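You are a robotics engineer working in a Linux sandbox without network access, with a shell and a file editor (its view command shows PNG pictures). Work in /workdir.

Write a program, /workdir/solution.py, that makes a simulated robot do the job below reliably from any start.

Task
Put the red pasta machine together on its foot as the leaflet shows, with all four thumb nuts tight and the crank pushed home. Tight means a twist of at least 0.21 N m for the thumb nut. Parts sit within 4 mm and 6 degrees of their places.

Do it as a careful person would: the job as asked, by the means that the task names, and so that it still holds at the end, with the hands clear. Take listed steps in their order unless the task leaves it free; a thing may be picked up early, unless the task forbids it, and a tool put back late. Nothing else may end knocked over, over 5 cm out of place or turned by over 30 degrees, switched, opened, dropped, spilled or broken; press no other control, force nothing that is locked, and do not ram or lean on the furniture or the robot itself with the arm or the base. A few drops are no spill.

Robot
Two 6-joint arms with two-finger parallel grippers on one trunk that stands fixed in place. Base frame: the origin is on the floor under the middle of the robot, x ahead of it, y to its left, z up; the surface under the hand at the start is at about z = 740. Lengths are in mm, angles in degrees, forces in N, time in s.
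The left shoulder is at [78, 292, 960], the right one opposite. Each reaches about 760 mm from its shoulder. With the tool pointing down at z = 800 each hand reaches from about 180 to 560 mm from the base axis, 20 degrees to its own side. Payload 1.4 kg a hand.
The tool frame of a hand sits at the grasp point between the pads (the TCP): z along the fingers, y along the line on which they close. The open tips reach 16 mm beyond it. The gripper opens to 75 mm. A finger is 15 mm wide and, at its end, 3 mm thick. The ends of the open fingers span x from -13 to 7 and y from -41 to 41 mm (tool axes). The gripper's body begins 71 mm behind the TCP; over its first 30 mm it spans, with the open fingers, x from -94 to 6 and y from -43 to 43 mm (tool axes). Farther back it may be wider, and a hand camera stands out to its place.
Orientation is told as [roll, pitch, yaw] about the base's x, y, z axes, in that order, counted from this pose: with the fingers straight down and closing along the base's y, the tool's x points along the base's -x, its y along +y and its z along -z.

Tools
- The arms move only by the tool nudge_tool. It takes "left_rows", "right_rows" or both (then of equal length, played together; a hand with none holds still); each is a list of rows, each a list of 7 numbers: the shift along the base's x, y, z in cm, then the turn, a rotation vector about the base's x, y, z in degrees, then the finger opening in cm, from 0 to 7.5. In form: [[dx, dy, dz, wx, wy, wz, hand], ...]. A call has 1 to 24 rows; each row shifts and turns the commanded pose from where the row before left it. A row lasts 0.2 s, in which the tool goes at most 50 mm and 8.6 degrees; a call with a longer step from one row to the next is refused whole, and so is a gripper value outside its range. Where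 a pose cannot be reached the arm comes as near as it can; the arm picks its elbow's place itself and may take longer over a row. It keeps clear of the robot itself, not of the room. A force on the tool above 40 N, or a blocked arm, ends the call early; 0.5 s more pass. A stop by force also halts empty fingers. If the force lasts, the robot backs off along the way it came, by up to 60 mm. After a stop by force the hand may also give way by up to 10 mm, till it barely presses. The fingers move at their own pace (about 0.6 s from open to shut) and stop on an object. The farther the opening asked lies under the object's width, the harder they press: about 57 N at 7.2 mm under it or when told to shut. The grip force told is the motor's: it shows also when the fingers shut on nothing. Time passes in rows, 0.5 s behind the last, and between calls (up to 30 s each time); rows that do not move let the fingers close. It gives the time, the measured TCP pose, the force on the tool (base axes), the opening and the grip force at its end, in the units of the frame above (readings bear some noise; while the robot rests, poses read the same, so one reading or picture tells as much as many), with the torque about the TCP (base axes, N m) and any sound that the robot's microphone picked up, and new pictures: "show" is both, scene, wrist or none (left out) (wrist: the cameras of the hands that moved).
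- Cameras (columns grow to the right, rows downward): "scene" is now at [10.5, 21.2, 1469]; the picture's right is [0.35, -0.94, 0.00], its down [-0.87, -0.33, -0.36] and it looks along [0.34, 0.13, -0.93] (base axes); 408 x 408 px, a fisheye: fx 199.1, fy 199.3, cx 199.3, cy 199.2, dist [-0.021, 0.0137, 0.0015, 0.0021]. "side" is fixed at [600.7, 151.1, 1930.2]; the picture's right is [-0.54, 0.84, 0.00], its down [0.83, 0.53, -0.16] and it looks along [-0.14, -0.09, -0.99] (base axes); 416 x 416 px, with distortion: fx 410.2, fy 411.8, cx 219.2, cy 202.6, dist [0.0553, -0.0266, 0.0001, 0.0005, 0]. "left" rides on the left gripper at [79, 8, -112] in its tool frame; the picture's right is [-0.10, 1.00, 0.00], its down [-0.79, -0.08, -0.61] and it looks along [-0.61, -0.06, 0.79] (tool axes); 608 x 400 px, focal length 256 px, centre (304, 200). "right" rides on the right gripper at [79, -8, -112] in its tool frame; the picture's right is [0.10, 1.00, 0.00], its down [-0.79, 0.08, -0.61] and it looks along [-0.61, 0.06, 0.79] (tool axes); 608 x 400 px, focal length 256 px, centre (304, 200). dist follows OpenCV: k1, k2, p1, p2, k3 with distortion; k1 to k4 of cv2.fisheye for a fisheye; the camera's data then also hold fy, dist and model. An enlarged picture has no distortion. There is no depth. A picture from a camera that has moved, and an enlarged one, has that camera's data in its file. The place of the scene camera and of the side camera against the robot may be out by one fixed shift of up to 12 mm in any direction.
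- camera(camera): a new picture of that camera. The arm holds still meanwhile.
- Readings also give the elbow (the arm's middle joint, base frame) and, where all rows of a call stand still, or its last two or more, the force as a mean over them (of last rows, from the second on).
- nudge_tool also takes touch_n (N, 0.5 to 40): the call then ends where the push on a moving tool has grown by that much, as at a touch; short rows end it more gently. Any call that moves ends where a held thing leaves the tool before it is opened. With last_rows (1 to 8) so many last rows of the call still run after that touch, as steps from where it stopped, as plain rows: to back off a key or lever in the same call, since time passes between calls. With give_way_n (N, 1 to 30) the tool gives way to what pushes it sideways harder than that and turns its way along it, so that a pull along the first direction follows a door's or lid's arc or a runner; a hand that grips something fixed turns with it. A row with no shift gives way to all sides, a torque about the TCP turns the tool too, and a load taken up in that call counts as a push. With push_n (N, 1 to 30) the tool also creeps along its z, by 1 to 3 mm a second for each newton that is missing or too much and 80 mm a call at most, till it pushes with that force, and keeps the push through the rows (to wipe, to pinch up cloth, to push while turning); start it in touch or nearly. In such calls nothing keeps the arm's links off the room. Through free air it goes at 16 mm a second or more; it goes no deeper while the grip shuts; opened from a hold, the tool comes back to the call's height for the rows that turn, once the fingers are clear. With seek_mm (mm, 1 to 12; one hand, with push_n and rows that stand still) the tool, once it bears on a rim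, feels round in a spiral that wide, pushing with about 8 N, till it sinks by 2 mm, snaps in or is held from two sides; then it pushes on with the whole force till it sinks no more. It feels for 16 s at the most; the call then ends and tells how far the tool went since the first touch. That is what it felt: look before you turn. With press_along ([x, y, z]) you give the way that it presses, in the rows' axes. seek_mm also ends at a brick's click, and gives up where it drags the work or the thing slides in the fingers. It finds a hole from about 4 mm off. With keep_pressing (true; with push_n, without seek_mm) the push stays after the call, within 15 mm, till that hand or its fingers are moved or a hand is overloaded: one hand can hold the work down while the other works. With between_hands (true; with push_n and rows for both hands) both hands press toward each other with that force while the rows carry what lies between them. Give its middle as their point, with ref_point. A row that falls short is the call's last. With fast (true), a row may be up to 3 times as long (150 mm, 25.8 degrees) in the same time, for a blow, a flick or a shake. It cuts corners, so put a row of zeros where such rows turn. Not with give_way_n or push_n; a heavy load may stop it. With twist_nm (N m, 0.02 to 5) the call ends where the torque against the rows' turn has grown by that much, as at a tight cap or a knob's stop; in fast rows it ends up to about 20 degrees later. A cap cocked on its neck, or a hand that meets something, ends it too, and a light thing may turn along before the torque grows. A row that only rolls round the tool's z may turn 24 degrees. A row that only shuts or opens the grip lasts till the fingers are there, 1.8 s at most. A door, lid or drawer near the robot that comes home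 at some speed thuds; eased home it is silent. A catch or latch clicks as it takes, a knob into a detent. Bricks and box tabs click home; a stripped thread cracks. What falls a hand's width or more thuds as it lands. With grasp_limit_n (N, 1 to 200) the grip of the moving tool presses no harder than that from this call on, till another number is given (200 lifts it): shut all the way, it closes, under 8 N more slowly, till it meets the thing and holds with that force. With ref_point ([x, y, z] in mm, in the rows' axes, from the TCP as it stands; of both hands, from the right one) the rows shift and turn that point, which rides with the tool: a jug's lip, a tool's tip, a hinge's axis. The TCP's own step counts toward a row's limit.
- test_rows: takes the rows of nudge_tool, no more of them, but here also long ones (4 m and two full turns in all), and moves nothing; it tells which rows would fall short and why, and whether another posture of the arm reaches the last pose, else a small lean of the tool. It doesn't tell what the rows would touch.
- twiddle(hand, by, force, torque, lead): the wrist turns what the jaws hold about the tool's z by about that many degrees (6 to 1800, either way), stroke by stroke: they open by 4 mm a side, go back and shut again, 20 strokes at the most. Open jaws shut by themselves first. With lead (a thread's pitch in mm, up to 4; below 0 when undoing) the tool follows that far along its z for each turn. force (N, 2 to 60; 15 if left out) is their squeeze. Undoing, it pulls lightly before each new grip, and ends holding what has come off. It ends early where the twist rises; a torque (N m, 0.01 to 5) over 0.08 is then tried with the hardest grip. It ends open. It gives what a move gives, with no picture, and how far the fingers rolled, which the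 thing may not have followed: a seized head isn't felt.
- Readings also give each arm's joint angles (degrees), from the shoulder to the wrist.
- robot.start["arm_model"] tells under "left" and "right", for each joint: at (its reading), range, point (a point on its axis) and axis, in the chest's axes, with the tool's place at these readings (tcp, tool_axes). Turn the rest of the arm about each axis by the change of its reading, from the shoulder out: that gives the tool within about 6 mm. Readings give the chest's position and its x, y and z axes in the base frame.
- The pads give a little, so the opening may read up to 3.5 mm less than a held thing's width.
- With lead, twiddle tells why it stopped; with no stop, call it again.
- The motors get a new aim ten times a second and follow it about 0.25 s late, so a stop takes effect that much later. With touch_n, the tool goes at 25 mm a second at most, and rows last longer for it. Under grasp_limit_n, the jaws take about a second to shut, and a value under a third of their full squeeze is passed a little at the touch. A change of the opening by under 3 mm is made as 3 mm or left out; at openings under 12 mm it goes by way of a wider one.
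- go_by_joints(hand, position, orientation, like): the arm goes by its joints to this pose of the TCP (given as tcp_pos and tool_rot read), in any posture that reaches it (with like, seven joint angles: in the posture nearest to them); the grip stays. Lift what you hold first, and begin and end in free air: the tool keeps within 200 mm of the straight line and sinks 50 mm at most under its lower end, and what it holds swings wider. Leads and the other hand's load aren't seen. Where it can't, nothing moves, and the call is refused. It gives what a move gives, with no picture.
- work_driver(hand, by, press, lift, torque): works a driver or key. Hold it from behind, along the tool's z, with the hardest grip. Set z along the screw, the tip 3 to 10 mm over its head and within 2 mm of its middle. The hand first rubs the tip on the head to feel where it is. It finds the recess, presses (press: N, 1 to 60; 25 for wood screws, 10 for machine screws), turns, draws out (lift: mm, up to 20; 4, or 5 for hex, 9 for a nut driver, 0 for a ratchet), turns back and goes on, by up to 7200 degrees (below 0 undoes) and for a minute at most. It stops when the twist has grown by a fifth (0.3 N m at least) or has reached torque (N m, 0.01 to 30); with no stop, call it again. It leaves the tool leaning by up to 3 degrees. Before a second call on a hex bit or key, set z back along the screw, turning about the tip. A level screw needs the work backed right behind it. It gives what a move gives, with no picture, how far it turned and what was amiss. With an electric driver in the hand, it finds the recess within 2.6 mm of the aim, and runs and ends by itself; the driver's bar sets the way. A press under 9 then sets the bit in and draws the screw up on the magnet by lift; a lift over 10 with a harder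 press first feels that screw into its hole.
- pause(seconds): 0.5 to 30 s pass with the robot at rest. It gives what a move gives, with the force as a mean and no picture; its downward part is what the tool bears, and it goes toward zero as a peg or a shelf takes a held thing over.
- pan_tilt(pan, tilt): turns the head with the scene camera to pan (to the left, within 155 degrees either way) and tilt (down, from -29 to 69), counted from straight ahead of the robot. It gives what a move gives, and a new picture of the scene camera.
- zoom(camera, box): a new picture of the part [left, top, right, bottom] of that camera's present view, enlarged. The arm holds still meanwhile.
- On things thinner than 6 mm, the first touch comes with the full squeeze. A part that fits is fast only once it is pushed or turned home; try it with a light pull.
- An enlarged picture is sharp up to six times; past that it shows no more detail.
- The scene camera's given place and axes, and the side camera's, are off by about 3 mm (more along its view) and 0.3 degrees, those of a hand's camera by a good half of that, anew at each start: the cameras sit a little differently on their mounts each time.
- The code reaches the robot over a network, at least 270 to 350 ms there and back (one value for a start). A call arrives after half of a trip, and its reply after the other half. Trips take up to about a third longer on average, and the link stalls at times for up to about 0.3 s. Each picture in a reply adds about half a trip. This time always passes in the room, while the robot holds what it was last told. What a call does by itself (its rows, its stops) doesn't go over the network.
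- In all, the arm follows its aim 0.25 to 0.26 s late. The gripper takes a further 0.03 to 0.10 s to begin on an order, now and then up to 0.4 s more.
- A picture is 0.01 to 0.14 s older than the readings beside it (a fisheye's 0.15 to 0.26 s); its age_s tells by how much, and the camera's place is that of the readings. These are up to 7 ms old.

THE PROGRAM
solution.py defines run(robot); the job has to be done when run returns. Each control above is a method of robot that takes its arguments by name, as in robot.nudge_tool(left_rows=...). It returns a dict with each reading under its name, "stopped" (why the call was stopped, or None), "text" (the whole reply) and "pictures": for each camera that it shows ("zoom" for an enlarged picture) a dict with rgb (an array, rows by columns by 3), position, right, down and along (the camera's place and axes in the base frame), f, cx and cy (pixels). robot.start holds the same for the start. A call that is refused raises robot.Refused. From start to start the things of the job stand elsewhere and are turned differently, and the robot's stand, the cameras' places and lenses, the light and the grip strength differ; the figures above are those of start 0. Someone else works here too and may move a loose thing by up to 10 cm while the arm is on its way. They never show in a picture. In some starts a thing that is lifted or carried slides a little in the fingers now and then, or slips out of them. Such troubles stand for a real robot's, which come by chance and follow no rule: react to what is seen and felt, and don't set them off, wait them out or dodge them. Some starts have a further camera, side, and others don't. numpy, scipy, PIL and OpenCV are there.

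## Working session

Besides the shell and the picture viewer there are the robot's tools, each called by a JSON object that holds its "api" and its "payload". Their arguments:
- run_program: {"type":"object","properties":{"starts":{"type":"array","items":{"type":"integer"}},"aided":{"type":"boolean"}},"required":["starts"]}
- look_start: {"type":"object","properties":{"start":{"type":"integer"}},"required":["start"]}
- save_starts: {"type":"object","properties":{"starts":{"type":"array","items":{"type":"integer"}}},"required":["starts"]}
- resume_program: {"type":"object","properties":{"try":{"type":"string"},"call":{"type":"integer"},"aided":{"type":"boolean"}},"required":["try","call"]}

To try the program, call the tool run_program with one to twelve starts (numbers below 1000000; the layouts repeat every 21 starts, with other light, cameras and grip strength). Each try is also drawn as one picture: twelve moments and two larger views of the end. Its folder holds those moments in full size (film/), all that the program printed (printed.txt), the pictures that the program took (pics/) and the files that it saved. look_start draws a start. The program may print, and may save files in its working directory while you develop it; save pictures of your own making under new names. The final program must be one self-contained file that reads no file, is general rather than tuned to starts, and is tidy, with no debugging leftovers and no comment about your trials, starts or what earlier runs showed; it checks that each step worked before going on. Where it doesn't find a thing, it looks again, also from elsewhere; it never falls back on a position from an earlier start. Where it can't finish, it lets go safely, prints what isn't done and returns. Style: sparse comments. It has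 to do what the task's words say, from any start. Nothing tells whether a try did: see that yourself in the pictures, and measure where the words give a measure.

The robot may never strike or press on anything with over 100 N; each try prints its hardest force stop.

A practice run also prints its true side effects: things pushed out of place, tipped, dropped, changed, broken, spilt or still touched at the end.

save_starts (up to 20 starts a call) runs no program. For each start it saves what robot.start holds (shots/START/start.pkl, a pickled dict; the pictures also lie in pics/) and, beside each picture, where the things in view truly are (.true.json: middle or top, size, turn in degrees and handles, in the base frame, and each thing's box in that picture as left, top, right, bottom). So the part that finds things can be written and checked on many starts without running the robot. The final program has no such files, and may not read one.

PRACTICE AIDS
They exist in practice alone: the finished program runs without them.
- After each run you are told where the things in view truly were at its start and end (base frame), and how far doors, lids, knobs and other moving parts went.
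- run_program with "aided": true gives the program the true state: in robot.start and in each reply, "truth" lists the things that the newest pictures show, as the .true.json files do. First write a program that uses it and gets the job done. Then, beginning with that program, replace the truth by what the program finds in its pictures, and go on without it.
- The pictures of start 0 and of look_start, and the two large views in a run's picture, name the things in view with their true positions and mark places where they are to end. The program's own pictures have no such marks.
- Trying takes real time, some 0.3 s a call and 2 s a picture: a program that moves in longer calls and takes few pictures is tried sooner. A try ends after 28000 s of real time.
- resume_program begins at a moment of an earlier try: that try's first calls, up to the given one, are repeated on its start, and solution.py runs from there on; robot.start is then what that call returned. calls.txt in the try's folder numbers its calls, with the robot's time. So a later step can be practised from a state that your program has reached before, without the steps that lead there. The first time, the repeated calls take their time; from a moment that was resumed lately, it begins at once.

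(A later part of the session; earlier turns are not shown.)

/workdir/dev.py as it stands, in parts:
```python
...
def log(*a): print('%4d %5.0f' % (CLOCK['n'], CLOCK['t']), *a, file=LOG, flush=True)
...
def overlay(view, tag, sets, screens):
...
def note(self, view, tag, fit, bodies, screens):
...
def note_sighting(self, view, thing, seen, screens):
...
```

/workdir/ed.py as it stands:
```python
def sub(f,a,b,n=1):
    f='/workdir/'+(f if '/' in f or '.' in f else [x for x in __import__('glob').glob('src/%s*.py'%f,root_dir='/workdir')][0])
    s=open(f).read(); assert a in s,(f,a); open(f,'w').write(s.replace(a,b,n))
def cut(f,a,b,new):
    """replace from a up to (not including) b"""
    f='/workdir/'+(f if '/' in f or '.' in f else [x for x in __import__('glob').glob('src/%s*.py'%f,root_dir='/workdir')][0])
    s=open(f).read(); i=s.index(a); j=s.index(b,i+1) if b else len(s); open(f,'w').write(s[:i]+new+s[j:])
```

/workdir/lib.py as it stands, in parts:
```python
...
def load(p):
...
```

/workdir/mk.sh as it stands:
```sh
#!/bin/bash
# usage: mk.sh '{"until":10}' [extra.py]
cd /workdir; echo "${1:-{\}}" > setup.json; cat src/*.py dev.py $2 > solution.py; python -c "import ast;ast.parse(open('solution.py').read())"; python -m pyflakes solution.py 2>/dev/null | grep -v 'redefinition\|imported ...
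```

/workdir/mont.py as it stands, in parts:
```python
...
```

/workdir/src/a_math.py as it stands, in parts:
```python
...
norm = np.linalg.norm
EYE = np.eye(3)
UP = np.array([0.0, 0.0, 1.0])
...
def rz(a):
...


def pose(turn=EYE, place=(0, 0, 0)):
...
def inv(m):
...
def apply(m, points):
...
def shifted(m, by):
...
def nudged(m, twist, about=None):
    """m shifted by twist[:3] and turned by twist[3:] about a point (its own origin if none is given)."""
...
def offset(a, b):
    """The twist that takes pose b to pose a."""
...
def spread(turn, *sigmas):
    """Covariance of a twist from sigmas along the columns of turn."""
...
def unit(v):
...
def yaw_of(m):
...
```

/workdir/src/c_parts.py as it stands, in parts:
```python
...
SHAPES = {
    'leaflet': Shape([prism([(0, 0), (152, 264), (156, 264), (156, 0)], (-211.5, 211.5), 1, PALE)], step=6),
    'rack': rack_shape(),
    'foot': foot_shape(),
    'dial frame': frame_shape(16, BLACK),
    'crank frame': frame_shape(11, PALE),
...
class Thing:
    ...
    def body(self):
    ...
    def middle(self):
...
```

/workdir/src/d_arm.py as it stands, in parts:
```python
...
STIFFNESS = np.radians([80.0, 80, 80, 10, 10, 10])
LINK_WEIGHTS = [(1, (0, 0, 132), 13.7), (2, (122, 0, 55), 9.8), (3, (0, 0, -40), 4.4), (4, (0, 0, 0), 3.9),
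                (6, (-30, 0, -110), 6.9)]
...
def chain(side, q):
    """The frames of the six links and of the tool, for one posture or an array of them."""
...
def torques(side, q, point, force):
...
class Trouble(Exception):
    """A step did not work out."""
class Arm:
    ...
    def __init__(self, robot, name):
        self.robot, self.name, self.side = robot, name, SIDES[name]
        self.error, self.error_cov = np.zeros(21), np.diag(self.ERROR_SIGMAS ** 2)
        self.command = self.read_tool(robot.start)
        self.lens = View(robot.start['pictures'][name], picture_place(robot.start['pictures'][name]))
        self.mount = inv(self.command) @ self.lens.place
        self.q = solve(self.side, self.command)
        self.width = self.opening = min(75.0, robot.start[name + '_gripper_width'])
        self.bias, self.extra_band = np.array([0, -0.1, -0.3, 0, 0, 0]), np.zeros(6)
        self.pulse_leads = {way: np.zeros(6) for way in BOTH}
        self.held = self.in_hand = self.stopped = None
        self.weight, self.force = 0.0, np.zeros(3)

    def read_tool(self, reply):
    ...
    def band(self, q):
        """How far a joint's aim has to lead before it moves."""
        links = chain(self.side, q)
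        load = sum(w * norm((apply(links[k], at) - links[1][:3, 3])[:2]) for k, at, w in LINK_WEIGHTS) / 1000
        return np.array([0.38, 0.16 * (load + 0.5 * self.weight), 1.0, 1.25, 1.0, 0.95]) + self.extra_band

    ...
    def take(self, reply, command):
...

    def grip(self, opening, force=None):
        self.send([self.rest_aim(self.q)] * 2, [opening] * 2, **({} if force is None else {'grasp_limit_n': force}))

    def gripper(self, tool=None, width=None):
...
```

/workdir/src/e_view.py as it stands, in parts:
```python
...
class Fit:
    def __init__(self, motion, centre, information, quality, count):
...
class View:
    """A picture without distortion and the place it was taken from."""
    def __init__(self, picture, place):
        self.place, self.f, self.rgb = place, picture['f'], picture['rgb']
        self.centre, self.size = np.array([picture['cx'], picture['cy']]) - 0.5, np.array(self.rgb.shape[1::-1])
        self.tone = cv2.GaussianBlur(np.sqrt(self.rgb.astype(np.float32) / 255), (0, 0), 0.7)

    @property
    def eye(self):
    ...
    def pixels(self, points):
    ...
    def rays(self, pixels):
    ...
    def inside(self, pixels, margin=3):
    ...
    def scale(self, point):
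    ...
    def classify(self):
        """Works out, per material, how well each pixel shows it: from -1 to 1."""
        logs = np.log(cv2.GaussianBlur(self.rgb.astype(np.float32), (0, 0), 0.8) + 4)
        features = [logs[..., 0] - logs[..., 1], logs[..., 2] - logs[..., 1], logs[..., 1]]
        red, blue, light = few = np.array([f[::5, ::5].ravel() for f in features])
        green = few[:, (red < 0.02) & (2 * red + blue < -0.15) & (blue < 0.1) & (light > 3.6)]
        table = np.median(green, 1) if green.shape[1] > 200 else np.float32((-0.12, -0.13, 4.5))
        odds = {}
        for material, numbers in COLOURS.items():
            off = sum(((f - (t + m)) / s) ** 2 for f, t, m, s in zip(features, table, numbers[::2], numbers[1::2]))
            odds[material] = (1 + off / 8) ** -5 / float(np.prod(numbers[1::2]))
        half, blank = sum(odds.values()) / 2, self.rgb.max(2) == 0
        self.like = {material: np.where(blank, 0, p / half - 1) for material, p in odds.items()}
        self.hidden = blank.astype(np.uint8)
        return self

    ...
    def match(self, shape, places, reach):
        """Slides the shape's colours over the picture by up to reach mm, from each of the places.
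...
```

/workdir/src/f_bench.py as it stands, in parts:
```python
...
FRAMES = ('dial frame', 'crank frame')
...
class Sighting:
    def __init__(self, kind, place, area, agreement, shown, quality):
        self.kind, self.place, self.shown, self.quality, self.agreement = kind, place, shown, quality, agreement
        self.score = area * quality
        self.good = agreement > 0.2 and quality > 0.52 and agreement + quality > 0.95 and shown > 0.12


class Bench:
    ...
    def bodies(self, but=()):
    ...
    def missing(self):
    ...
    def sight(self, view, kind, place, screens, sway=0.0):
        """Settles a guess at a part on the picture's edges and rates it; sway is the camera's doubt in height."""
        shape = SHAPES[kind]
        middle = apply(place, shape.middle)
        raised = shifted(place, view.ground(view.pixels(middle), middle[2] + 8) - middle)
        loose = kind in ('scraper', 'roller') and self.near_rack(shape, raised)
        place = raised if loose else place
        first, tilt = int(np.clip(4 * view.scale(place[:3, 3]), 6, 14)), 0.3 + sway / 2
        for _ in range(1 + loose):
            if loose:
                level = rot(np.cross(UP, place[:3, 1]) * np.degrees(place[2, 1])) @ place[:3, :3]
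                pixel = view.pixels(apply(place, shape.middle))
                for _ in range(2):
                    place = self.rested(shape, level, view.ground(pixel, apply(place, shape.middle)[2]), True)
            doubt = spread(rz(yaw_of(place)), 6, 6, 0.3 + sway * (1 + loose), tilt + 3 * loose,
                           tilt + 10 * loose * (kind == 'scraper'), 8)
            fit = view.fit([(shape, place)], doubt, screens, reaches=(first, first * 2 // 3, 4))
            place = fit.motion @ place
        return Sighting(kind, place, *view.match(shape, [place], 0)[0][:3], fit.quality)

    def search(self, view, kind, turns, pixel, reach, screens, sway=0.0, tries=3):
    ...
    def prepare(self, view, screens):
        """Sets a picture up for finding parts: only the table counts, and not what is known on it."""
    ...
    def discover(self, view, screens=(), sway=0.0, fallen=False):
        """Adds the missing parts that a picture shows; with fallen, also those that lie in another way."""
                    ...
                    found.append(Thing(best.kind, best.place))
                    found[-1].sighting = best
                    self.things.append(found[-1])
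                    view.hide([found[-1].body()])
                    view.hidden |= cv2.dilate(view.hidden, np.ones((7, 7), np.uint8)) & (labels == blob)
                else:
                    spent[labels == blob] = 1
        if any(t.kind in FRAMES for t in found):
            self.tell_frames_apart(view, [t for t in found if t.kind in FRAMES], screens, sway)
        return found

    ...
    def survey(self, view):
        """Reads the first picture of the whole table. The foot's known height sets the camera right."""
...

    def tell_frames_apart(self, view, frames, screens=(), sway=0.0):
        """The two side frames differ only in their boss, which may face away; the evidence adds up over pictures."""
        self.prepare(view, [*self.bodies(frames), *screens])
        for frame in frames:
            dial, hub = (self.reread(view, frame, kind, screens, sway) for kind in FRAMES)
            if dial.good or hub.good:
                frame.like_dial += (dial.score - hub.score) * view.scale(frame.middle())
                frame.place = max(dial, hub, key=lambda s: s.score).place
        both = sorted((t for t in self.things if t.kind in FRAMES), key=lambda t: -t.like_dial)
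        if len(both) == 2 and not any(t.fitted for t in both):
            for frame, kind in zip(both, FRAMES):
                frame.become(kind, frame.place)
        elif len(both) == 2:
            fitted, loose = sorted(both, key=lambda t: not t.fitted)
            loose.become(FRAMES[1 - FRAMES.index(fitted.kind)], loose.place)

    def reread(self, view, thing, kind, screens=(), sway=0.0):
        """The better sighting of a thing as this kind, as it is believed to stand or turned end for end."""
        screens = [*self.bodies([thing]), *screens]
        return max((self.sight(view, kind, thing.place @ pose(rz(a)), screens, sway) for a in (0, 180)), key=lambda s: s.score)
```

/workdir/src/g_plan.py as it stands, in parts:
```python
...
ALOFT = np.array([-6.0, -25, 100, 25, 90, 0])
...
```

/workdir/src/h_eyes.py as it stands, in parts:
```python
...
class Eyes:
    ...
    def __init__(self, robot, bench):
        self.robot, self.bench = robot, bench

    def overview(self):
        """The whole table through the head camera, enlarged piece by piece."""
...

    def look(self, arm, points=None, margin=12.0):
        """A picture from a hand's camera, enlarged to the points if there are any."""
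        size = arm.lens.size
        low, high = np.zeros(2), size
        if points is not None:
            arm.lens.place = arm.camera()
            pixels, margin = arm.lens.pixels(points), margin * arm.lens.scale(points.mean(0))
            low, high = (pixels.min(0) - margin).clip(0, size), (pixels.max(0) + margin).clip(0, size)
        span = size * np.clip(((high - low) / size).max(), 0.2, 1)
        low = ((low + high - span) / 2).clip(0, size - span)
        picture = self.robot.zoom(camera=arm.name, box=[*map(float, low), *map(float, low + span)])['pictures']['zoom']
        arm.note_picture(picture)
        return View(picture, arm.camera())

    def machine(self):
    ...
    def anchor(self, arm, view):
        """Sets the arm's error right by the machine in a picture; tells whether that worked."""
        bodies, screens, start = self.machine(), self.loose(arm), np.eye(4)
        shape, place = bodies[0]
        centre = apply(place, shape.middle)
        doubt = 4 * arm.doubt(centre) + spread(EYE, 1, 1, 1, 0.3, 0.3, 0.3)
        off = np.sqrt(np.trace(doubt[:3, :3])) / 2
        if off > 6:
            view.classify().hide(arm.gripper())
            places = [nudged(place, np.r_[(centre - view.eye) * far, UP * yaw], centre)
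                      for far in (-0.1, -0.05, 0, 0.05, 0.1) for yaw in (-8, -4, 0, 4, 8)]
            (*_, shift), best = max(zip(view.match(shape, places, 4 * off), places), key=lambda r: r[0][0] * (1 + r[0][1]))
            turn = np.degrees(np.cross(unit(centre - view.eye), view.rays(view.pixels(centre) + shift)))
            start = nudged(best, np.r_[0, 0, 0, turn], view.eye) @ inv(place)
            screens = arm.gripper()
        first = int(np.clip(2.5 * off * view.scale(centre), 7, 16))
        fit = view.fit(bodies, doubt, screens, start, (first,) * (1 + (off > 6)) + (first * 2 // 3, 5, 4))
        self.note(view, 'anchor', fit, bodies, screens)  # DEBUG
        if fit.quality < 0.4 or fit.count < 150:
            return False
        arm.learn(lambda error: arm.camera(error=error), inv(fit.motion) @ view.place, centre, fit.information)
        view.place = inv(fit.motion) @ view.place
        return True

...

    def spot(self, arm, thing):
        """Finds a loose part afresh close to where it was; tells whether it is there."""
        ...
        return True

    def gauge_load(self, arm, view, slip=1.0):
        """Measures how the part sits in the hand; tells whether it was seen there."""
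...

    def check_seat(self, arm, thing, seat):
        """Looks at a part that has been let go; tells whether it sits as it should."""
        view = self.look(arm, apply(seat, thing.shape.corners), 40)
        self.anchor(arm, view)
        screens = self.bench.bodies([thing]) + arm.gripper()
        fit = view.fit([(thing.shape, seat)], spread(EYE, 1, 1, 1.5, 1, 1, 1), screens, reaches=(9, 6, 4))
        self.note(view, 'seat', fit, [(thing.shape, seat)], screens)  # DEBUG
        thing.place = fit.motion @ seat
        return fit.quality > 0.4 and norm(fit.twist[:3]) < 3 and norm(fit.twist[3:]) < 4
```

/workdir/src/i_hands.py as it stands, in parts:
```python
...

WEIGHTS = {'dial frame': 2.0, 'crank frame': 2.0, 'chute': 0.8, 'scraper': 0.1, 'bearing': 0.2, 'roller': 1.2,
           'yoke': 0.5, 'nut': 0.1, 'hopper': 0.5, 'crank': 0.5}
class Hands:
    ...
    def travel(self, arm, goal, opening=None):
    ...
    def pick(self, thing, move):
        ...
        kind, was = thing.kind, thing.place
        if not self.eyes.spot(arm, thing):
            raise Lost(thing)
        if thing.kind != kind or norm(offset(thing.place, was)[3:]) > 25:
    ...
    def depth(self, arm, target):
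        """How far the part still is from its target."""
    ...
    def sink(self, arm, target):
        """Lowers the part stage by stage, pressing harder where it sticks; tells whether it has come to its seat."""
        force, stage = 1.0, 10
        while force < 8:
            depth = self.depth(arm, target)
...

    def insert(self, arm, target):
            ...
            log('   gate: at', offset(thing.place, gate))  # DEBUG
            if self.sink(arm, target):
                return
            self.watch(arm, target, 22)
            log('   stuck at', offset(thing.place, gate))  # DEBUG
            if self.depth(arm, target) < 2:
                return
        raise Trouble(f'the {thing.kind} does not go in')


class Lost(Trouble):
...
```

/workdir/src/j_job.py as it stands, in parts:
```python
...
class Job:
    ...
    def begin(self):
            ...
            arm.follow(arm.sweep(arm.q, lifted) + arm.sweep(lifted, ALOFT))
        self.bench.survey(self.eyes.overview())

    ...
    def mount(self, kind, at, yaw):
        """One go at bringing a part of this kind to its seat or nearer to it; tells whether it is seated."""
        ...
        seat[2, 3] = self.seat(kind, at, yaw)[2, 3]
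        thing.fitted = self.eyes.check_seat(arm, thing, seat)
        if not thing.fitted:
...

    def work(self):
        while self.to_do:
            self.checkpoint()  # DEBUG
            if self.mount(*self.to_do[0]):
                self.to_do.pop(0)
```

```bash
cd /workdir; cat > lg.sh <<'E'
#!/bin/bash
# lg.sh run from to [pattern]
awk -v a=$2 -v b=$3 '$1 ~ /^[0-9]+$/ && $1>=a && $1<=b' /workdir/runs/$1/log.txt | grep -E "${4:-.}" | sed -E 's/array//g; s/ +/ /g; s/\[ /[/g; s/ \]/]/g' | cut -c1-170
E
chmod +x lg.sh; ./lg.sh 013_start1 0 999 '==|gate|sink|stuck|seat'; ./lg.sh 013_start13 58 70 'spot|=='; ./lg.sh 013_start20 64 70 'spot|=='; python mont.py v/a.png 3 0.85 $(ls runs/013_start1/n/*.jpg | tail -4) $(ls runs/013_start13/n/*.jpg | tail -1) $(ls runs/013_start20/n/*.jpg | tail -1)
```

```text
 11 10 == dial frame left from [542.28 148.62 770.87] to [333. -55.2 740.] cost 10.2 final 0 rough 0 gap 9 lean 18 18 pinch [30. 0. 47.] [-0. -1. -0.]
 35 70 == dial frame left from [328.94 -46.23 771.] to [520.58 88.76 788.] cost 5.2 final 1 rough 0 gap 9 lean 18 18 pinch [-30. 0. 47.] [0. 1. 0.]
 55 106 gate: at [-0.22 0.95 -1. 0.11 0.41 0.11]
 56 108 sink: at [-0.29 0.19 103.99 -0.44 -0.64 0.07] force 1.0 [0.6 -1.3 2.2]
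 57 110 sink: at [-0.69 -0.13 103.63 -0.21 -0.27 -0.05] force 4.0 [-0.6 -0.5 3.5]
 58 112 sink: at [-0.98 -0.23 103.25 -0.2 -0.17 -0.05] force 7.0 [-1.3 0.1 6.9]
 59 112 stuck at [-0.52 0.73 -0.63 -0.35 -0.59 0.13]
 75 134 gate: at [0.3 1.53 -0.82 0.17 0.49 0.03]
 76 136 sink: at [-0.32 0.65 103.67 -0.17 -0.27 -0.06] force 1.0 [2.6 -2.1 3.6]
 77 138 sink: at [-0.52 0.45 103.29 -0.16 -0.17 -0.06] force 4.0 [0. 0.5 3.8]
 78 140 sink: at [-0.53 0.35 103.16 -0.07 -0.18 -0.02] force 7.0 [-4.5 1.5 4.1]
 79 140 stuck at [-0.96 0.34 -0.73 -0.21 -0.54 0.09]
 84 147 gate: at [-0.1 -0.28 -0.36 0.52 0.77 -0.02]
 85 149 sink: at [0.39 0.69 104.33 -0.35 -0.74 0.13] force 1.0 [2.7 -1.5 3.]
 86 151 sink: at [-0.12 0.21 103.75 -0.12 -0.36 0.] force 4.0 [2.2 -1.2 4.]
 87 153 sink: at [0.2 -0.25 93.75 0.2 0.02 0.01] force 7.0 [2.1 -0.6 -1.5]
 88 155 sink: at [0.89 -0.27 55.29 -0.09 -0.34 0.13] force 7.0 [-0.7 0.8 -1.3]
 89 157 sink: at [0.36 -1.15 1.97 0.17 0.26 0.1] force 7.0 [3. -1.3 -2.6]
 90 159 sink: at [1.49 -0.73 0.32 -0.29 -0.7 0.17] force 7.0 [1.3 0.3 3.7]
 93 162 seat [1.05 0.22 -0.99 -0.24 -0.82 -0.23] q 0.87 n 920
 93 162 == crank frame right from [678.64 -124.17 770.88] to [324.8 -497. 740.] cost 11.3 final 0 rough 0 gap 9 lean 36 36 pinch [-16. 0. 47.] [0. 1. 0.]
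 120 220 == crank frame right from [329.12 -503.92 771.] to [519.34 -85.23 788.] cost 3.6 final 1 rough 0 gap 9 lean 18 18 pinch [16. 0. 47.] [-0. -1. -0.]
 150 273 gate: at [0.25 0.1 -9.14 0.12 0.65 0.12]
 151 275 sink: at [-0.13 0.11 78.69 -0.1 0.47 -0.12] force 1.0 [3.6 1.3 -1.1]
 152 277 sink: at [-0.3 0.49 38.85 -0.15 0.3 -0.1] force 1.0 [1. 0.7 -2.9]
 153 279 sink: at [0.2 0.23 1.67 0. 0.11 0.18] force 1.0 [0.8 1.5 -2.4]
 154 281 sink: at [0.7 0.17 -1.33 0.1 -0.09 0.01] force 1.0 [-1.2 0.2 -0.5]
 157 284 seat [-0.79 -0.34 1.5 -0.04 0.18 0.09] q 0.87 n 1135
 157 284 == chute left from [360.41 67.6 757.81] to [519.96 1.76 792.] cost 8.6 final 1 rough 0 gap 9 lean 36 36 pinch [0. 1.76 12.43] [1. 0. 0.]
 176 324 == chute right from [331.51 22.43 757.75] to [519.96 1.76 792.] cost 8.2 final 1 rough 0 gap 9 lean 36 36 pinch [0. -1.76 12.43] [-1. -0. -0.]
 199 365 gate: at [-3.5 0.43 -9.22 -1.42 -0.14 0.18]
 200 367 sink: at [-1.24 -1.74 32.89 -0.89 0.49 0.07] force 1.0 [0.4 -0.8 -1.7]
 201 369 sink: at [-4.14 0.76 1.81 1.04 1.81 -0.49] force 1.0 [5.2 1.7 3.2]
 202 371 sink: at [-4.19 1.23 1.81 0.92 1.67 -0.42] force 1.0 [4.3 1.9 3.7]
 203 372 sink: at [-1.56 1.06 -0.31 0.38 0.43 0.31] force 4.0 [-0.3 -0.8 2.]
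 206 376 seat [0.33 -0.62 3.07 -0.41 -0.71 -0.45] q 0.89 n 392
 63 116 spot [(([-3.38, -0.96, -0.76, -0.54, 1.1 , -0.47]), 'agree 0.83 q 0.80 shown 0.97')]
 70 127 spot [(([10.47, 44.94, -0.42, -0.69, -0.15, -2.3]), 'agree 0.84 q 0.46 shown 0.70')]
```

View /workdir/v/a.png

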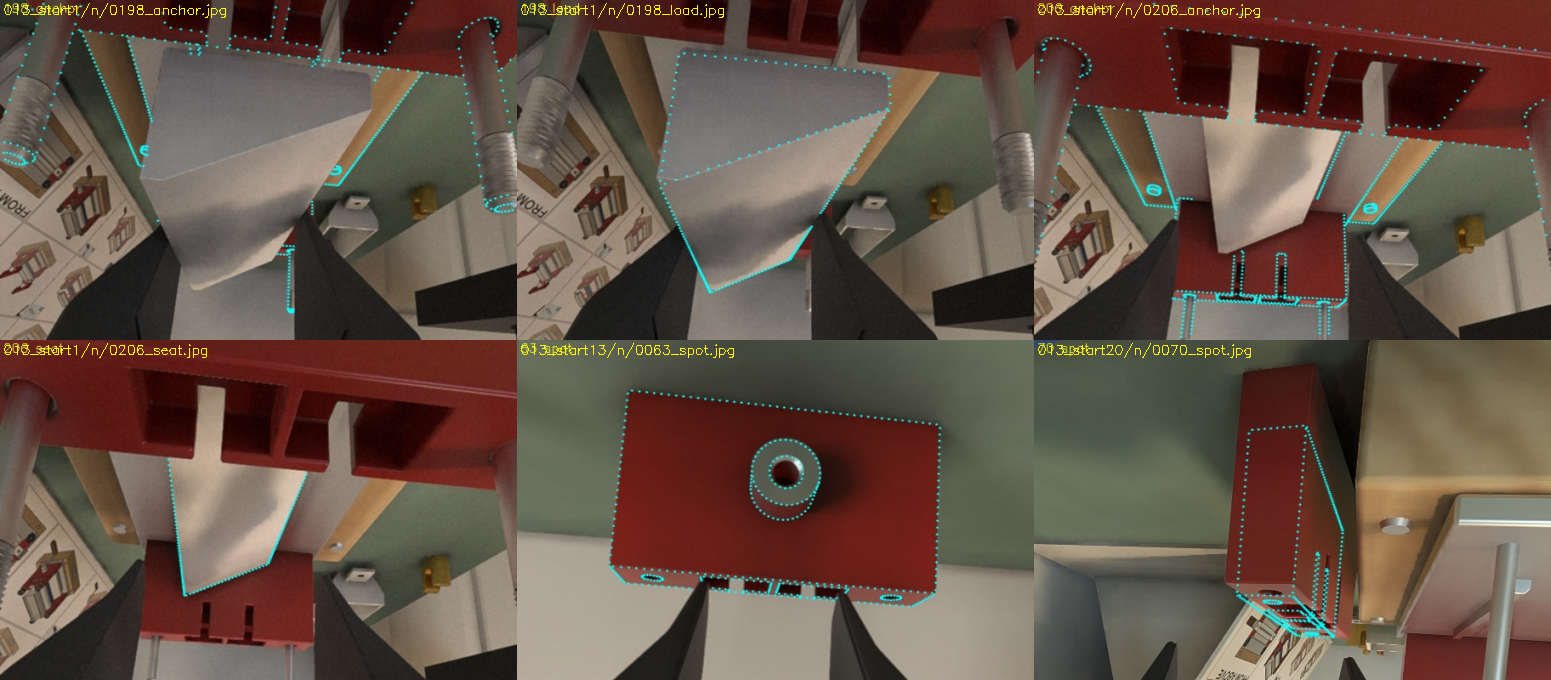

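```bash
cd /workdir; ./lg.sh 013_start1 44 75 | cut -c1-130 | head -60;  for s in 1 4 13 20; do grep -c pulse runs/013_start$s/log.txt; done
```

```text
 44 89 pulse [0.89 0. 0. 0.34 1.55 0.77] got [1.11 -0.04 -0.03 0.51 1.68 0.98]
 44 89 at 0 miss in tool [1.37 0.04 -0.52 -0.23 -1.41 0.09]
 45 90 width 22.0 of 22.0
 47 92 load [0.29 0.17 2.83 -1.44 2.28 0.11] q 0.87 n 1364
 48 97 travel left 16 rows; miss [-0.04 0.37 -0.92 1.37 0.1 -0.13] [-1.88 1.77 0.76] bias [0.05 -0.47 -0.09 -0.36 0.03 0.16]
 49 97 anchor [1.77 1.96 3.7 0.32 0.18 0.2] q 0.78 n 2405
 49 97 load [0.01 -0.04 -0.16 0.23 0.11 0.05] q 0.88 n 684
 51 100 anchor [-0.56 0.1 0.08 0.21 0.15 0.25] q 0.79 n 1758
 51 100 load [0.03 -0.35 0.6 -0.17 0.09 -0.03] q 0.88 n 1174
 51 100 aim [-1.69 1.35 5.27 -0.08 0.25 -0.23] miss 2.8 down 0.69
 52 102 pulse [0. 0. 0. -0.55 0. 0.36] got [-0.09 0.12 -0.24 -0.58 -0.04 0.31]
 52 102 aim [2.07 0.03 6.44 -0.55 -0.36 0.14] miss 1.4 down 0.69
 53 104 pulse [0. 0. 0. 0.2 -0.23 -0.12] got [0.04 -0.02 0.05 0.09 0.04 -0.04]
 53 104 aim [1.38 0.17 6.24 -0.44 -0.27 0.08] miss 0.8 down 0.71
 54 104 anchor [0.02 0.14 0.73 0.09 0.13 0.16] q 0.79 n 1792
 54 104 load [-0.2 -0.26 0.37 0.19 0.04 0.15] q 0.87 n 1149
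 54 104 aim [0.88 0.02 5.75 -0.37 -0.3 0.09] miss 0.4 down 0.66
 55 106 pulse [0. 1.36 0. 0. 0. 0.] got [0.01 0.75 0.04 0.06 0.1 -0.]
 55 106 gate: at [-0.22 0.95 -1. 0.11 0.41 0.11]
 56 108 sink: at [-0.29 0.19 103.99 -0.44 -0.64 0.07] force 1.0 [0.6 -1.3 2.2]
 57 110 sink: at [-0.69 -0.13 103.63 -0.21 -0.27 -0.05] force 4.0 [-0.6 -0.5 3.5]
 58 112 sink: at [-0.98 -0.23 103.25 -0.2 -0.17 -0.05] force 7.0 [-1.3 0.1 6.9]
 59 112 anchor [-1.52 -0.84 -0.86 0.19 0.28 -0.12] q 0.79 n 1548
 59 112 load [0.03 -0.12 0.51 0.01 -0.09 0.06] q 0.87 n 1209
 59 112 stuck at [-0.52 0.73 -0.63 -0.35 -0.59 0.13]
 61 114 anchor [-0.03 -0.8 1.34 0.06 -0.14 0.02] q 0.79 n 1762
 61 114 load [0.08 -0.25 0.35 0.1 0.03 0.01] q 0.87 n 1179
 61 114 aim [-2.16 1.91 3.73 0.17 0.41 -0.01] miss 3.3 down 0.52
 62 116 pulse [0. 0. 0. -0.66 -0.16 0.] got [-0.03 0.1 -0.24 -0.13 -0.13 0.03]
 62 116 aim [-0.82 0.88 4.33 -0.07 0.23 -0.01] miss 1.8 down 0.55
 63 118 pulse [0. 0. 0. -0.34 0. 0.2] got [0.01 0.03 -0.05 -0.69 0.03 0.39]
 63 118 aim [2.45 -1.03 5.29 -0.52 -0.41 0.36] miss 2.0 down 0.54
 64 120 pulse [0. 0. 0. 0.39 0. -0.17] got [-0.04 -0.1 0.18 0.65 -0.05 -0.13]
 64 120 aim [-1.07 1.05 4.27 -0.17 0.25 0.26] miss 2.0 down 0.55
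 65 120 anchor [-0.33 0.18 0. 0.06 0.05 0.05] q 0.78 n 1714
 65 120 load [-0.21 -0.29 0.3 0.07 -0.07 0.05] q 0.87 n 1179
 65 120 aim [-1.74 0.65 4.11 -0.11 0.16 0.28] miss 2.4 down 0.55
 66 122 pulse [0. 0. 0. -0.5 0. -0.35] got [-0.07 0.13 -0.21 -0.64 -0.01 -0.45]
 66 122 aim [2.11 -0.47 5.06 -0.29 -0.47 -0.07] miss 1.5 down 0.52
 67 123 pulse [0. 0. 0. 0.29 -0.13 0.] got [-0.09 0.09 -0.14 0.11 -0.13 0.01]
 67 123 aim [2.22 -0.18 4.89 -0.37 -0.36 -0.01] miss 1.7 down 0.50
 68 125 pulse [0. 0. 0. 0.29 -0.2 0.] got [0.05 -0.11 0.21 0.69 -0.21 0.05]
 68 125 aim [-2.23 0.63 3.71 -0.2 0.43 -0.08] miss 2.8 down 0.52
 69 125 anchor [0.13 0.44 0.45 0.01 0.02 0.13] q 0.79 n 1803
 69 125 load [-0.07 -0.1 0.09 -0.01 0.23 -0.03] q 0.87 n 1187
 69 125 aim [-3.24 -0.05 3.18 -0.22 0.67 -0.27] miss 3.7 down 0.49
 70 127 pulse [0. 0. 0. -0.67 0.41 0.14] got [0. 0.15 -0.23 -0.32 0.41 0.08]
 70 127 aim [-0.36 0.18 3.82 -0.09 0.14 -0.06] miss 1.0 down 0.47
 71 127 anchor [0.01 -0.5 0.22 0.01 -0.01 0.04] q 0.79 n 1745
 71 127 load [-0.08 0.02 0.14 0.04 -0.04 0.05] q 0.87 n 1173
 71 127 aim [-0.71 0.48 3.9 -0.07 0.12 -0.06] miss 1.4 down 0.49
 72 129 pulse [0. 0. 0. -0.28 0. 0.] got [-0.02 0.06 -0.06 -0.03 -0.02 -0.11]
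 72 129 aim [-0.35 0.48 3.74 -0.05 0.11 -0.15] miss 1.1 down 0.46
 73 131 pulse [0. 0. 0. -0.2 0. 0.25] got [-0.02 0.03 -0.1 -0.35 0.01 0.12]
 73 131 aim [1.68 -0.39 4.51 -0.28 -0.27 -0.01] miss 1.2 down 0.48
 74 133 pulse [0. 0. 0. 0.22 -0.1 0.] got [-0.02 0.03 -0.04 0.2 -0.01 -0.08]
 74 133 aim [0.9 0.16 4.14 -0.16 -0.08 -0.08] miss 0.6 down 0.47
 75 134 pulse [0. 1.17 0. 0. 0. 0.] got [-0.09 0.59 -0.05 0.13 0.03 0.]
 75 134 gate: at [0.3 1.53 -0.82 0.17 0.49 0.03]
48
15
13
12
```

```bash
cd /workdir; export OMP_NUM_THREADS=1; cat > fm.py <<'E'
from lib import *
def moves(pat):
    out=[]
    for f in sorted(glob.glob(pat+'/moves.pk')):
        with open(f,'rb') as h:
            while True:
                try: out.append({**pickle.load(h),'run':f.split('/')[1]})
                except EOFError: break
    return out
if __name__=='__main__':
  M=moves(sys.argv[1]);import collections
  R=collections.defaultdict(list)
  for m in M:
    if m['by']!='follow' or not m['free'] or m['stopped'] or len(m['aims'])<4: continue
    lead=m['aims'][-2]-m['q'];way=np.sign(m['aims'][-2]-m['aims'][-1]).round();mv=np.abs(m['q']-m['q0'])
    tool=chain(m['side'],m['q'])[6];pt=apply(tool@m['in_hand'],SHAPES[m['held']].middle) if m['held'] else tool[:3,3]
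    t=torques(m['side'],m['q'],pt,UP)/STIFFNESS
    links=chain(m['side'],m['q']);load=sum(w*norm((apply(links[k],at)-links[1][:3,3])[:2]) for k,at,w in LINK_WEIGHTS)/1000
    for j in range(6):
        if way[j] and mv[j]>.5: R[j].append((m['run'],m['side'],m['held'],way[j],lead[j],t[j],load))
  kinds=sorted({r[2] for j in R for r in R[j] if r[2]})
  for j in range(6):
    arms=sorted({r[:2] for r in R[j]})
    A=np.array([[r[3]*(r[:2]==a)*(r[6]/10 if j==1 else 1) for a in arms]+[1]+[r[5]*(r[2]==k) for k in kinds] for r in R[j]]);y=np.array([r[4] for r in R[j]])
    x=np.linalg.lstsq(A,y,rcond=None)[0];print(j,len(y),'band',x[:len(arms)],'bias %.2f'%x[len(arms)],dict(zip([k[:7] for k in kinds],x[len(arms)+1:].round(1).tolist())),'res %.2f'%(y-A@x).std())
E
python fm.py 'runs/013*'
```

```text
0 65 band [0.63 0.42 0.42 0.55 0.49 0.45 0.66 0.54] bias -0.07 {'chute': 0.0, 'crank f': 0.0, 'dial fr': 0.0} res 0.18
1 105 band [1.78 1.72 1.76 1.76 1.76 1.61 1.76 1.71] bias -0.20 {'chute': 1.4, 'crank f': 3.5, 'dial fr': 3.8} res 0.34
2 105 band [0.81 1.05 0.71 1.09 1.17 0.95 1.04 1.17] bias -0.15 {'chute': 0.4, 'crank f': 1.9, 'dial fr': 0.9} res 0.45
3 110 band [1.31 1.36 1.83 1.35 1.21 1.57 1.12 1.16] bias -0.15 {'chute': 0.8, 'crank f': 2.5, 'dial fr': 3.3} res 0.42
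4 66 band [1.09 1.08 0.75 1.06 0.88 1.02 1.17 1.05] bias -0.02 {'chute': 0.9, 'crank f': 2.3, 'dial fr': 2.4} res 0.31
5 69 band [0.98 1.08 0.74 0.96 0.81 0.91 1.17 0.93] bias -0.01 {'chute': 11.9, 'crank f': -4.7, 'dial fr': -1.7} res 0.23
```

```bash
cd /workdir; export OMP_NUM_THREADS=1; python - <<'E'
from ed import *
sub('i',"'dial frame': 2.0, 'crank frame': 2.0, 'chute': 0.8","'dial frame': 3.0, 'crank frame': 3.0, 'chute': 1.0")
sub('d',"np.array([0.38, 0.16 * (load + 0.5 * self.weight), 1.0, 1.25, 1.0, 0.95])","np.array([0.45, 0.17 * (load + 0.3 * self.weight), 1.0, 1.3, 1.02, 0.97])")
sub('d',"np.array([0, -0.1, -0.3, 0, 0, 0])","np.array([0, -0.2, -0.15, -0.1, 0, 0])")
# View.locate
open('src/e_view.py','a').write('''
    def locate(self, shape, place, reach, depths, yaws):
        """Where the shape's colours fit best, up to reach mm across the view from a place."""
        centre = apply(place, shape.middle)
        ray = unit(centre - self.eye)
        places = [nudged(place, np.r_[ray * far, UP * yaw], centre) for far in depths for yaw in yaws]
        (*_, shift), best = max(zip(self.match(shape, places, reach), places), key=lambda r: r[0][0] * (1 + r[0][1]))
        return shifted(best, (self.rays(self.pixels(centre) + shift) - ray) * norm(centre - self.eye))
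''')
cut('h',"            places = [nudged(place, np.r_[(centre","            screens = arm.gripper()","""            start = view.locate(shape, place, 4 * off, (-24, -12, 0, 12, 24), (-8, -4, 0, 4, 8)) @ inv(place)
""")
cut('h','    def spot(','    def gauge_load','''    def spot(self, arm, thing, doubt):
        """Finds a loose part afresh within some mm of where it was; tells whether it is there."""
        view = self.look(arm, apply(thing.place, thing.shape.corners), 12 + 2 * doubt)
        screens = self.bench.bodies([thing]) + arm.gripper()
        self.bench.prepare(view, screens)
        starts = [thing.place, view.locate(thing.shape, thing.place, 3 * doubt, (-doubt, 0, doubt), (-doubt, 0, doubt))]
        seen = max((self.bench.settle(view, thing.kind, start, screens, doubt) for start in starts), key=lambda s: s.score)
        self.note_sighting(view, thing, [seen], screens)  # DEBUG
        if seen.good:
            thing.place = seen.place
            if thing.kind in FRAMES and doubt > 3:
                self.bench.tell_frames_apart(view, [thing], arm.gripper())
        return seen.good

''')
cut('h','    def check_seat(',None,'''    def check_seat(self, arm, thing, seat):
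        """Looks at a part that has been let go; tells whether it sits as it should."""
        thing.place, thing.fitted = seat, True
        view = self.look(arm, apply(seat, thing.shape.corners), 40)
        self.anchor(arm, view)
        screens = self.bench.bodies([thing]) + arm.gripper()
        fit = view.fit([thing.body()], spread(EYE, 1, 1, 1.5, 1, 1, 1), screens, reaches=(10, 7, 4))
        self.note(view, 'seat', fit, [thing.body()], screens)  # DEBUG
        thing.fitted = fit.quality > 0.45 and norm(fit.twist[:3]) < 3.5 and norm(fit.twist[3:]) < 4
        if not thing.fitted:
            thing.place = fit.motion @ seat
        return thing.fitted

    def review(self, view, screens, sway=0.0):
        """Forgets the loose parts that a picture doesn't show where they were, and looks for the missing ones."""
        bench = self.bench
        for thing in [t for t in bench.things if not t.fitted]:
            others = bench.bodies([thing]) + screens
            if view.inside(view.pixels(thing.middle()), 20):
                bench.prepare(view, others)
                seen = bench.settle(view, thing.kind, thing.place, others, 3)
                if seen.shown > 0.5 and not seen.good:
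                    log('   forgot', thing.kind, thing.middle(), seen.agreement, seen.quality)  # DEBUG
                    bench.things.remove(thing)
        for fallen in (False, True):
            if bench.missing():
                found = bench.discover(view, screens, sway, fallen)
                log('   found', [(t.kind, t.middle()) for t in found], 'missing', bench.missing())  # DEBUG
        overlay(view, 'review', [(bench.bodies(), (255, 255, 0))], screens)  # DEBUG

    def look_over(self):
        view = self.overview()
        fit = view.fit(self.machine(), spread(EYE, 10, 10, 10, 0.4, 0.4, 0.4), reaches=(6, 4, 4),
                       start=inv(self.head_shift))
        view.place = inv(fit.motion) @ view.place
        self.review(view, [])
''')
sub('h',"        self.robot, self.bench = robot, bench\n","        self.robot, self.bench, self.head_shift = robot, bench, np.eye(4)\n")
sub('h',"    def look(self, arm","""    def survey(self):
        view = self.overview()
        told = view.place
        self.bench.survey(view)
        self.head_shift = view.place @ inv(told)

    def look(self, arm""")
sub('j',"self.bench.survey(self.eyes.overview())","self.eyes.survey()")
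f='f'
sub(f,"""    def __init__(self, kind, place, area, agreement, shown, quality):
        self.kind, self.place, self.shown, self.quality, self.agreement = kind, place, shown, quality, agreement
        self.score = area * quality
        self.good = agreement > 0.2 and quality > 0.52 and agreement + quality > 0.95 and shown > 0.12
""","""    def __init__(self, view, kind, place, fit):
        area, agreement, self.shown, _ = view.match(SHAPES[kind], [place], 0)[0]
        self.kind, self.place, self.quality, self.agreement = kind, place, fit.quality, agreement
        self.score, self.outline = area * fit.quality, fit.count * (fit.quality - 0.55) / view.scale(fit.centre)
        self.good = agreement > 0.2 and fit.quality > 0.52 and agreement + fit.quality > 0.95 and self.shown > 0.12
""")
sub(f,"return Sighting(kind, place, *view.match(shape, [place], 0)[0][:3], fit.quality)\n",'''return Sighting(view, kind, place, fit)

    def settle(self, view, kind, place, screens, doubt):
        """The same for a part whose place is known within some mm in any direction."""
        first = int(np.clip(1.5 * doubt * view.scale(place[:3, 3]), 6, 16))
        tilt = 0.4 * doubt + 4 * (kind == 'scraper')
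        covariance = spread(rz(yaw_of(place)), doubt, doubt, doubt, 0.4 * doubt, tilt, doubt)
        fit = view.fit([(SHAPES[kind], place)], covariance, screens, reaches=(first, first * 2 // 3, 5, 4))
        return Sighting(view, kind, fit.motion @ place, fit)
''')
sub(f,"self.tell_frames_apart(view, [t for t in found if t.kind in FRAMES], screens, sway)","self.tell_frames_apart(view, [t for t in found if t.kind in FRAMES], screens)")
cut(f,"    def tell_frames_apart","        both = sorted",'''    def tell_frames_apart(self, view, frames, screens):
        """The two side frames differ only in their boss, which may face away; the evidence adds up over pictures."""
        self.prepare(view, [*self.bodies(frames), *screens])
        for frame in frames:
            others, rating = [*self.bodies([frame]), *screens], lambda s: s.score + 6 * s.outline
            dial, hub = (max((self.settle(view, kind, frame.place @ pose(rz(a)), others, 2) for a in (0, 180)), key=rating)
                         for kind in FRAMES)
            log('     frames', [(round(s.score), round(s.outline), round(yaw_of(s.place))) for s in (dial, hub)])  # DEBUG
            if dial.good or hub.good:
                frame.like_dial += (rating(dial) - rating(hub)) * view.scale(frame.middle())
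                frame.place = max(dial, hub, key=rating).place
''')
cut(f,"\n    def reread",None,"")
sub('i',"if not self.eyes.spot(arm, thing):","if not self.eyes.spot(arm, thing, 5):")
sub('i',"                self.eyes.spot(arm, thing)\n","                self.eyes.spot(arm, thing, 2)\n")
sub('i',"""            if self.sink(arm, target):
                return
""","""            if self.sink(arm, target):
                return
            if attempt % 2 == 0 and self.depth(arm, target) > lift - 3:
                arm.seek(-target.way)
                log('   seek: at', offset(thing.place, gate), arm.text.split('\\n')[0])  # DEBUG
                if self.depth(arm, target) < lift - 3 and self.sink(arm, target):
                    return
""")
sub('i',"while force < 8:","while force < (5 if self.depth(arm, target) > target.entry - 18 else 8):")
sub('d',"    def grip(self, opening",'''    def seek(self, way):
        reply = self.robot.nudge_tool(**{self.name + '_rows': [[0] * 6 + [self.opening / 10]] * 2}, push_n=5, seek_mm=4,
                                      press_along=list(map(float, way)))
        self.take(reply, self.read_tool(reply))

    def grip(self, opening''')
cut('j',"        thing.fitted = self.eyes.check_seat","    def work","""        if not self.eyes.check_seat(arm, thing, seat):
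            raise Trouble(f'the {kind} does not sit right')
        return True

    def search(self):
        for arm in self.arms:
            if np.abs(arm.q - ALOFT).max() > 12:
                self.hands.travel(arm, ALOFT)
        self.eyes.look_over()

""")
cut('j',"            if self.mount(*self",None,"""            try:
                if self.mount(*self.to_do[0]):
                    self.to_do.pop(0)
            except Lost as lost:
                log('LOST', lost)  # DEBUG
                self.bench.things.remove(lost.thing)
                self.search()
            except Trouble as trouble:
                log('TROUBLE', trouble)  # DEBUG
                if 'seemed' not in str(trouble) and 'missed' not in str(trouble): raise  # DEBUG
""")
sub('t_survey.py','from lib import *','from lib import *\nlog=lambda *a:0\nimport lib;lib.log=log')
E
python t_survey.py 2>&1 | cut -c1-200
```

```text
0 4.1s [519.15  97.43] -0.0 3 [] [] minq (1.33, 'crank')
1 3.7s [519.82   1.84] -0.4 3 [] [] minq (1.26, 'crank')
2 4.0s [513.66 -97.33] 0.4 3 [] [('scraper', array([10.,  0.,  1.]), 2)] minq (1.1, 'crank')
3 4.0s [512.84  -4.25] -0.1 3 [] [('scraper', array([8., 2., 1.]), 0)] minq (1.26, 'crank')
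4 4.1s [509.47  -2.16] -0.5 3 [] [] minq (1.16, 'crank')
5 4.0s [510.36  -0.58] -0.0 3 [] [] minq (1.28, 'nut')
6 4.1s [507.81 -43.77] -0.2 3 [] [] minq (1.32, 'crank')
7 3.9s [518.46   4.03] 0.2 3 [] [('roller', array([ 5., -4., -1.]), 2)] minq (1.12, 'roller')
8 4.0s [517.97   6.5 ] -0.4 3 [] [('scraper', array([ 3., -3., -7.]), -2)] minq (1.3, 'nut')
9 3.6s [ 515.06 -102.64] 0.2 3 [] [] minq (1.13, 'bearing')
10 4.7s [512.83 -45.68] 0.1 3 [] [] minq (1.11, 'crank')
11 3.9s [519.33   2.74] -0.0 3 [] [] minq (1.39, 'crank')
12 3.3s [523.7   47.74] -0.1 3 [] [] minq (1.3, 'crank')
13 3.8s [519.7   98.48] 0.0 3 [] [] minq (1.23, 'crank')
14 3.2s [ 514.97 -107.57] -0.1 3 [] [] minq (1.29, 'crank')
15 3.6s [521.76  -3.02] -0.1 3 [] [] minq (1.17, 'crank')
16 4.0s [517.63  41.81] -0.2 3 [] [] minq (1.14, 'crank')
17 3.6s [518.6   1.8] 0.2 3 [] [] minq (1.16, 'crank')
18 4.2s [509.71   1.04] -0.2 3 [] [] minq (1.1, 'crank')
19 3.6s [ 509.03 -106.7 ] -0.1 3 [] [] minq (1.14, 'crank')
20 4.1s [524.11  50.12] -0.1 3 [] [] minq (1.19, 'crank')
```

```bash
cd /workdir; python - <<'E'
from ed import *
sub('e','''        """Works out, per material, how well each pixel shows it: from -1 to 1."""
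''','''        """Works out, per material, how well each pixel shows it: from -1 to 1."""
        blank = self.rgb.max(2) == 0
        self.hidden = blank.astype(np.uint8)
        if self.like:
            return self
''')
sub('e',"half, blank = sum(odds.values()) / 2, self.rgb.max(2) == 0","half = sum(odds.values()) / 2")
sub('e',"""for material, p in odds.items()}
        self.hidden = blank.astype(np.uint8)
""","""for material, p in odds.items()}
""")
sub('e',"(0, 0), 0.7)\n","(0, 0), 0.7)\n        self.like = self.hidden = None\n")
E
./mk.sh '{"until":4}'
```

```text
(no output)
```

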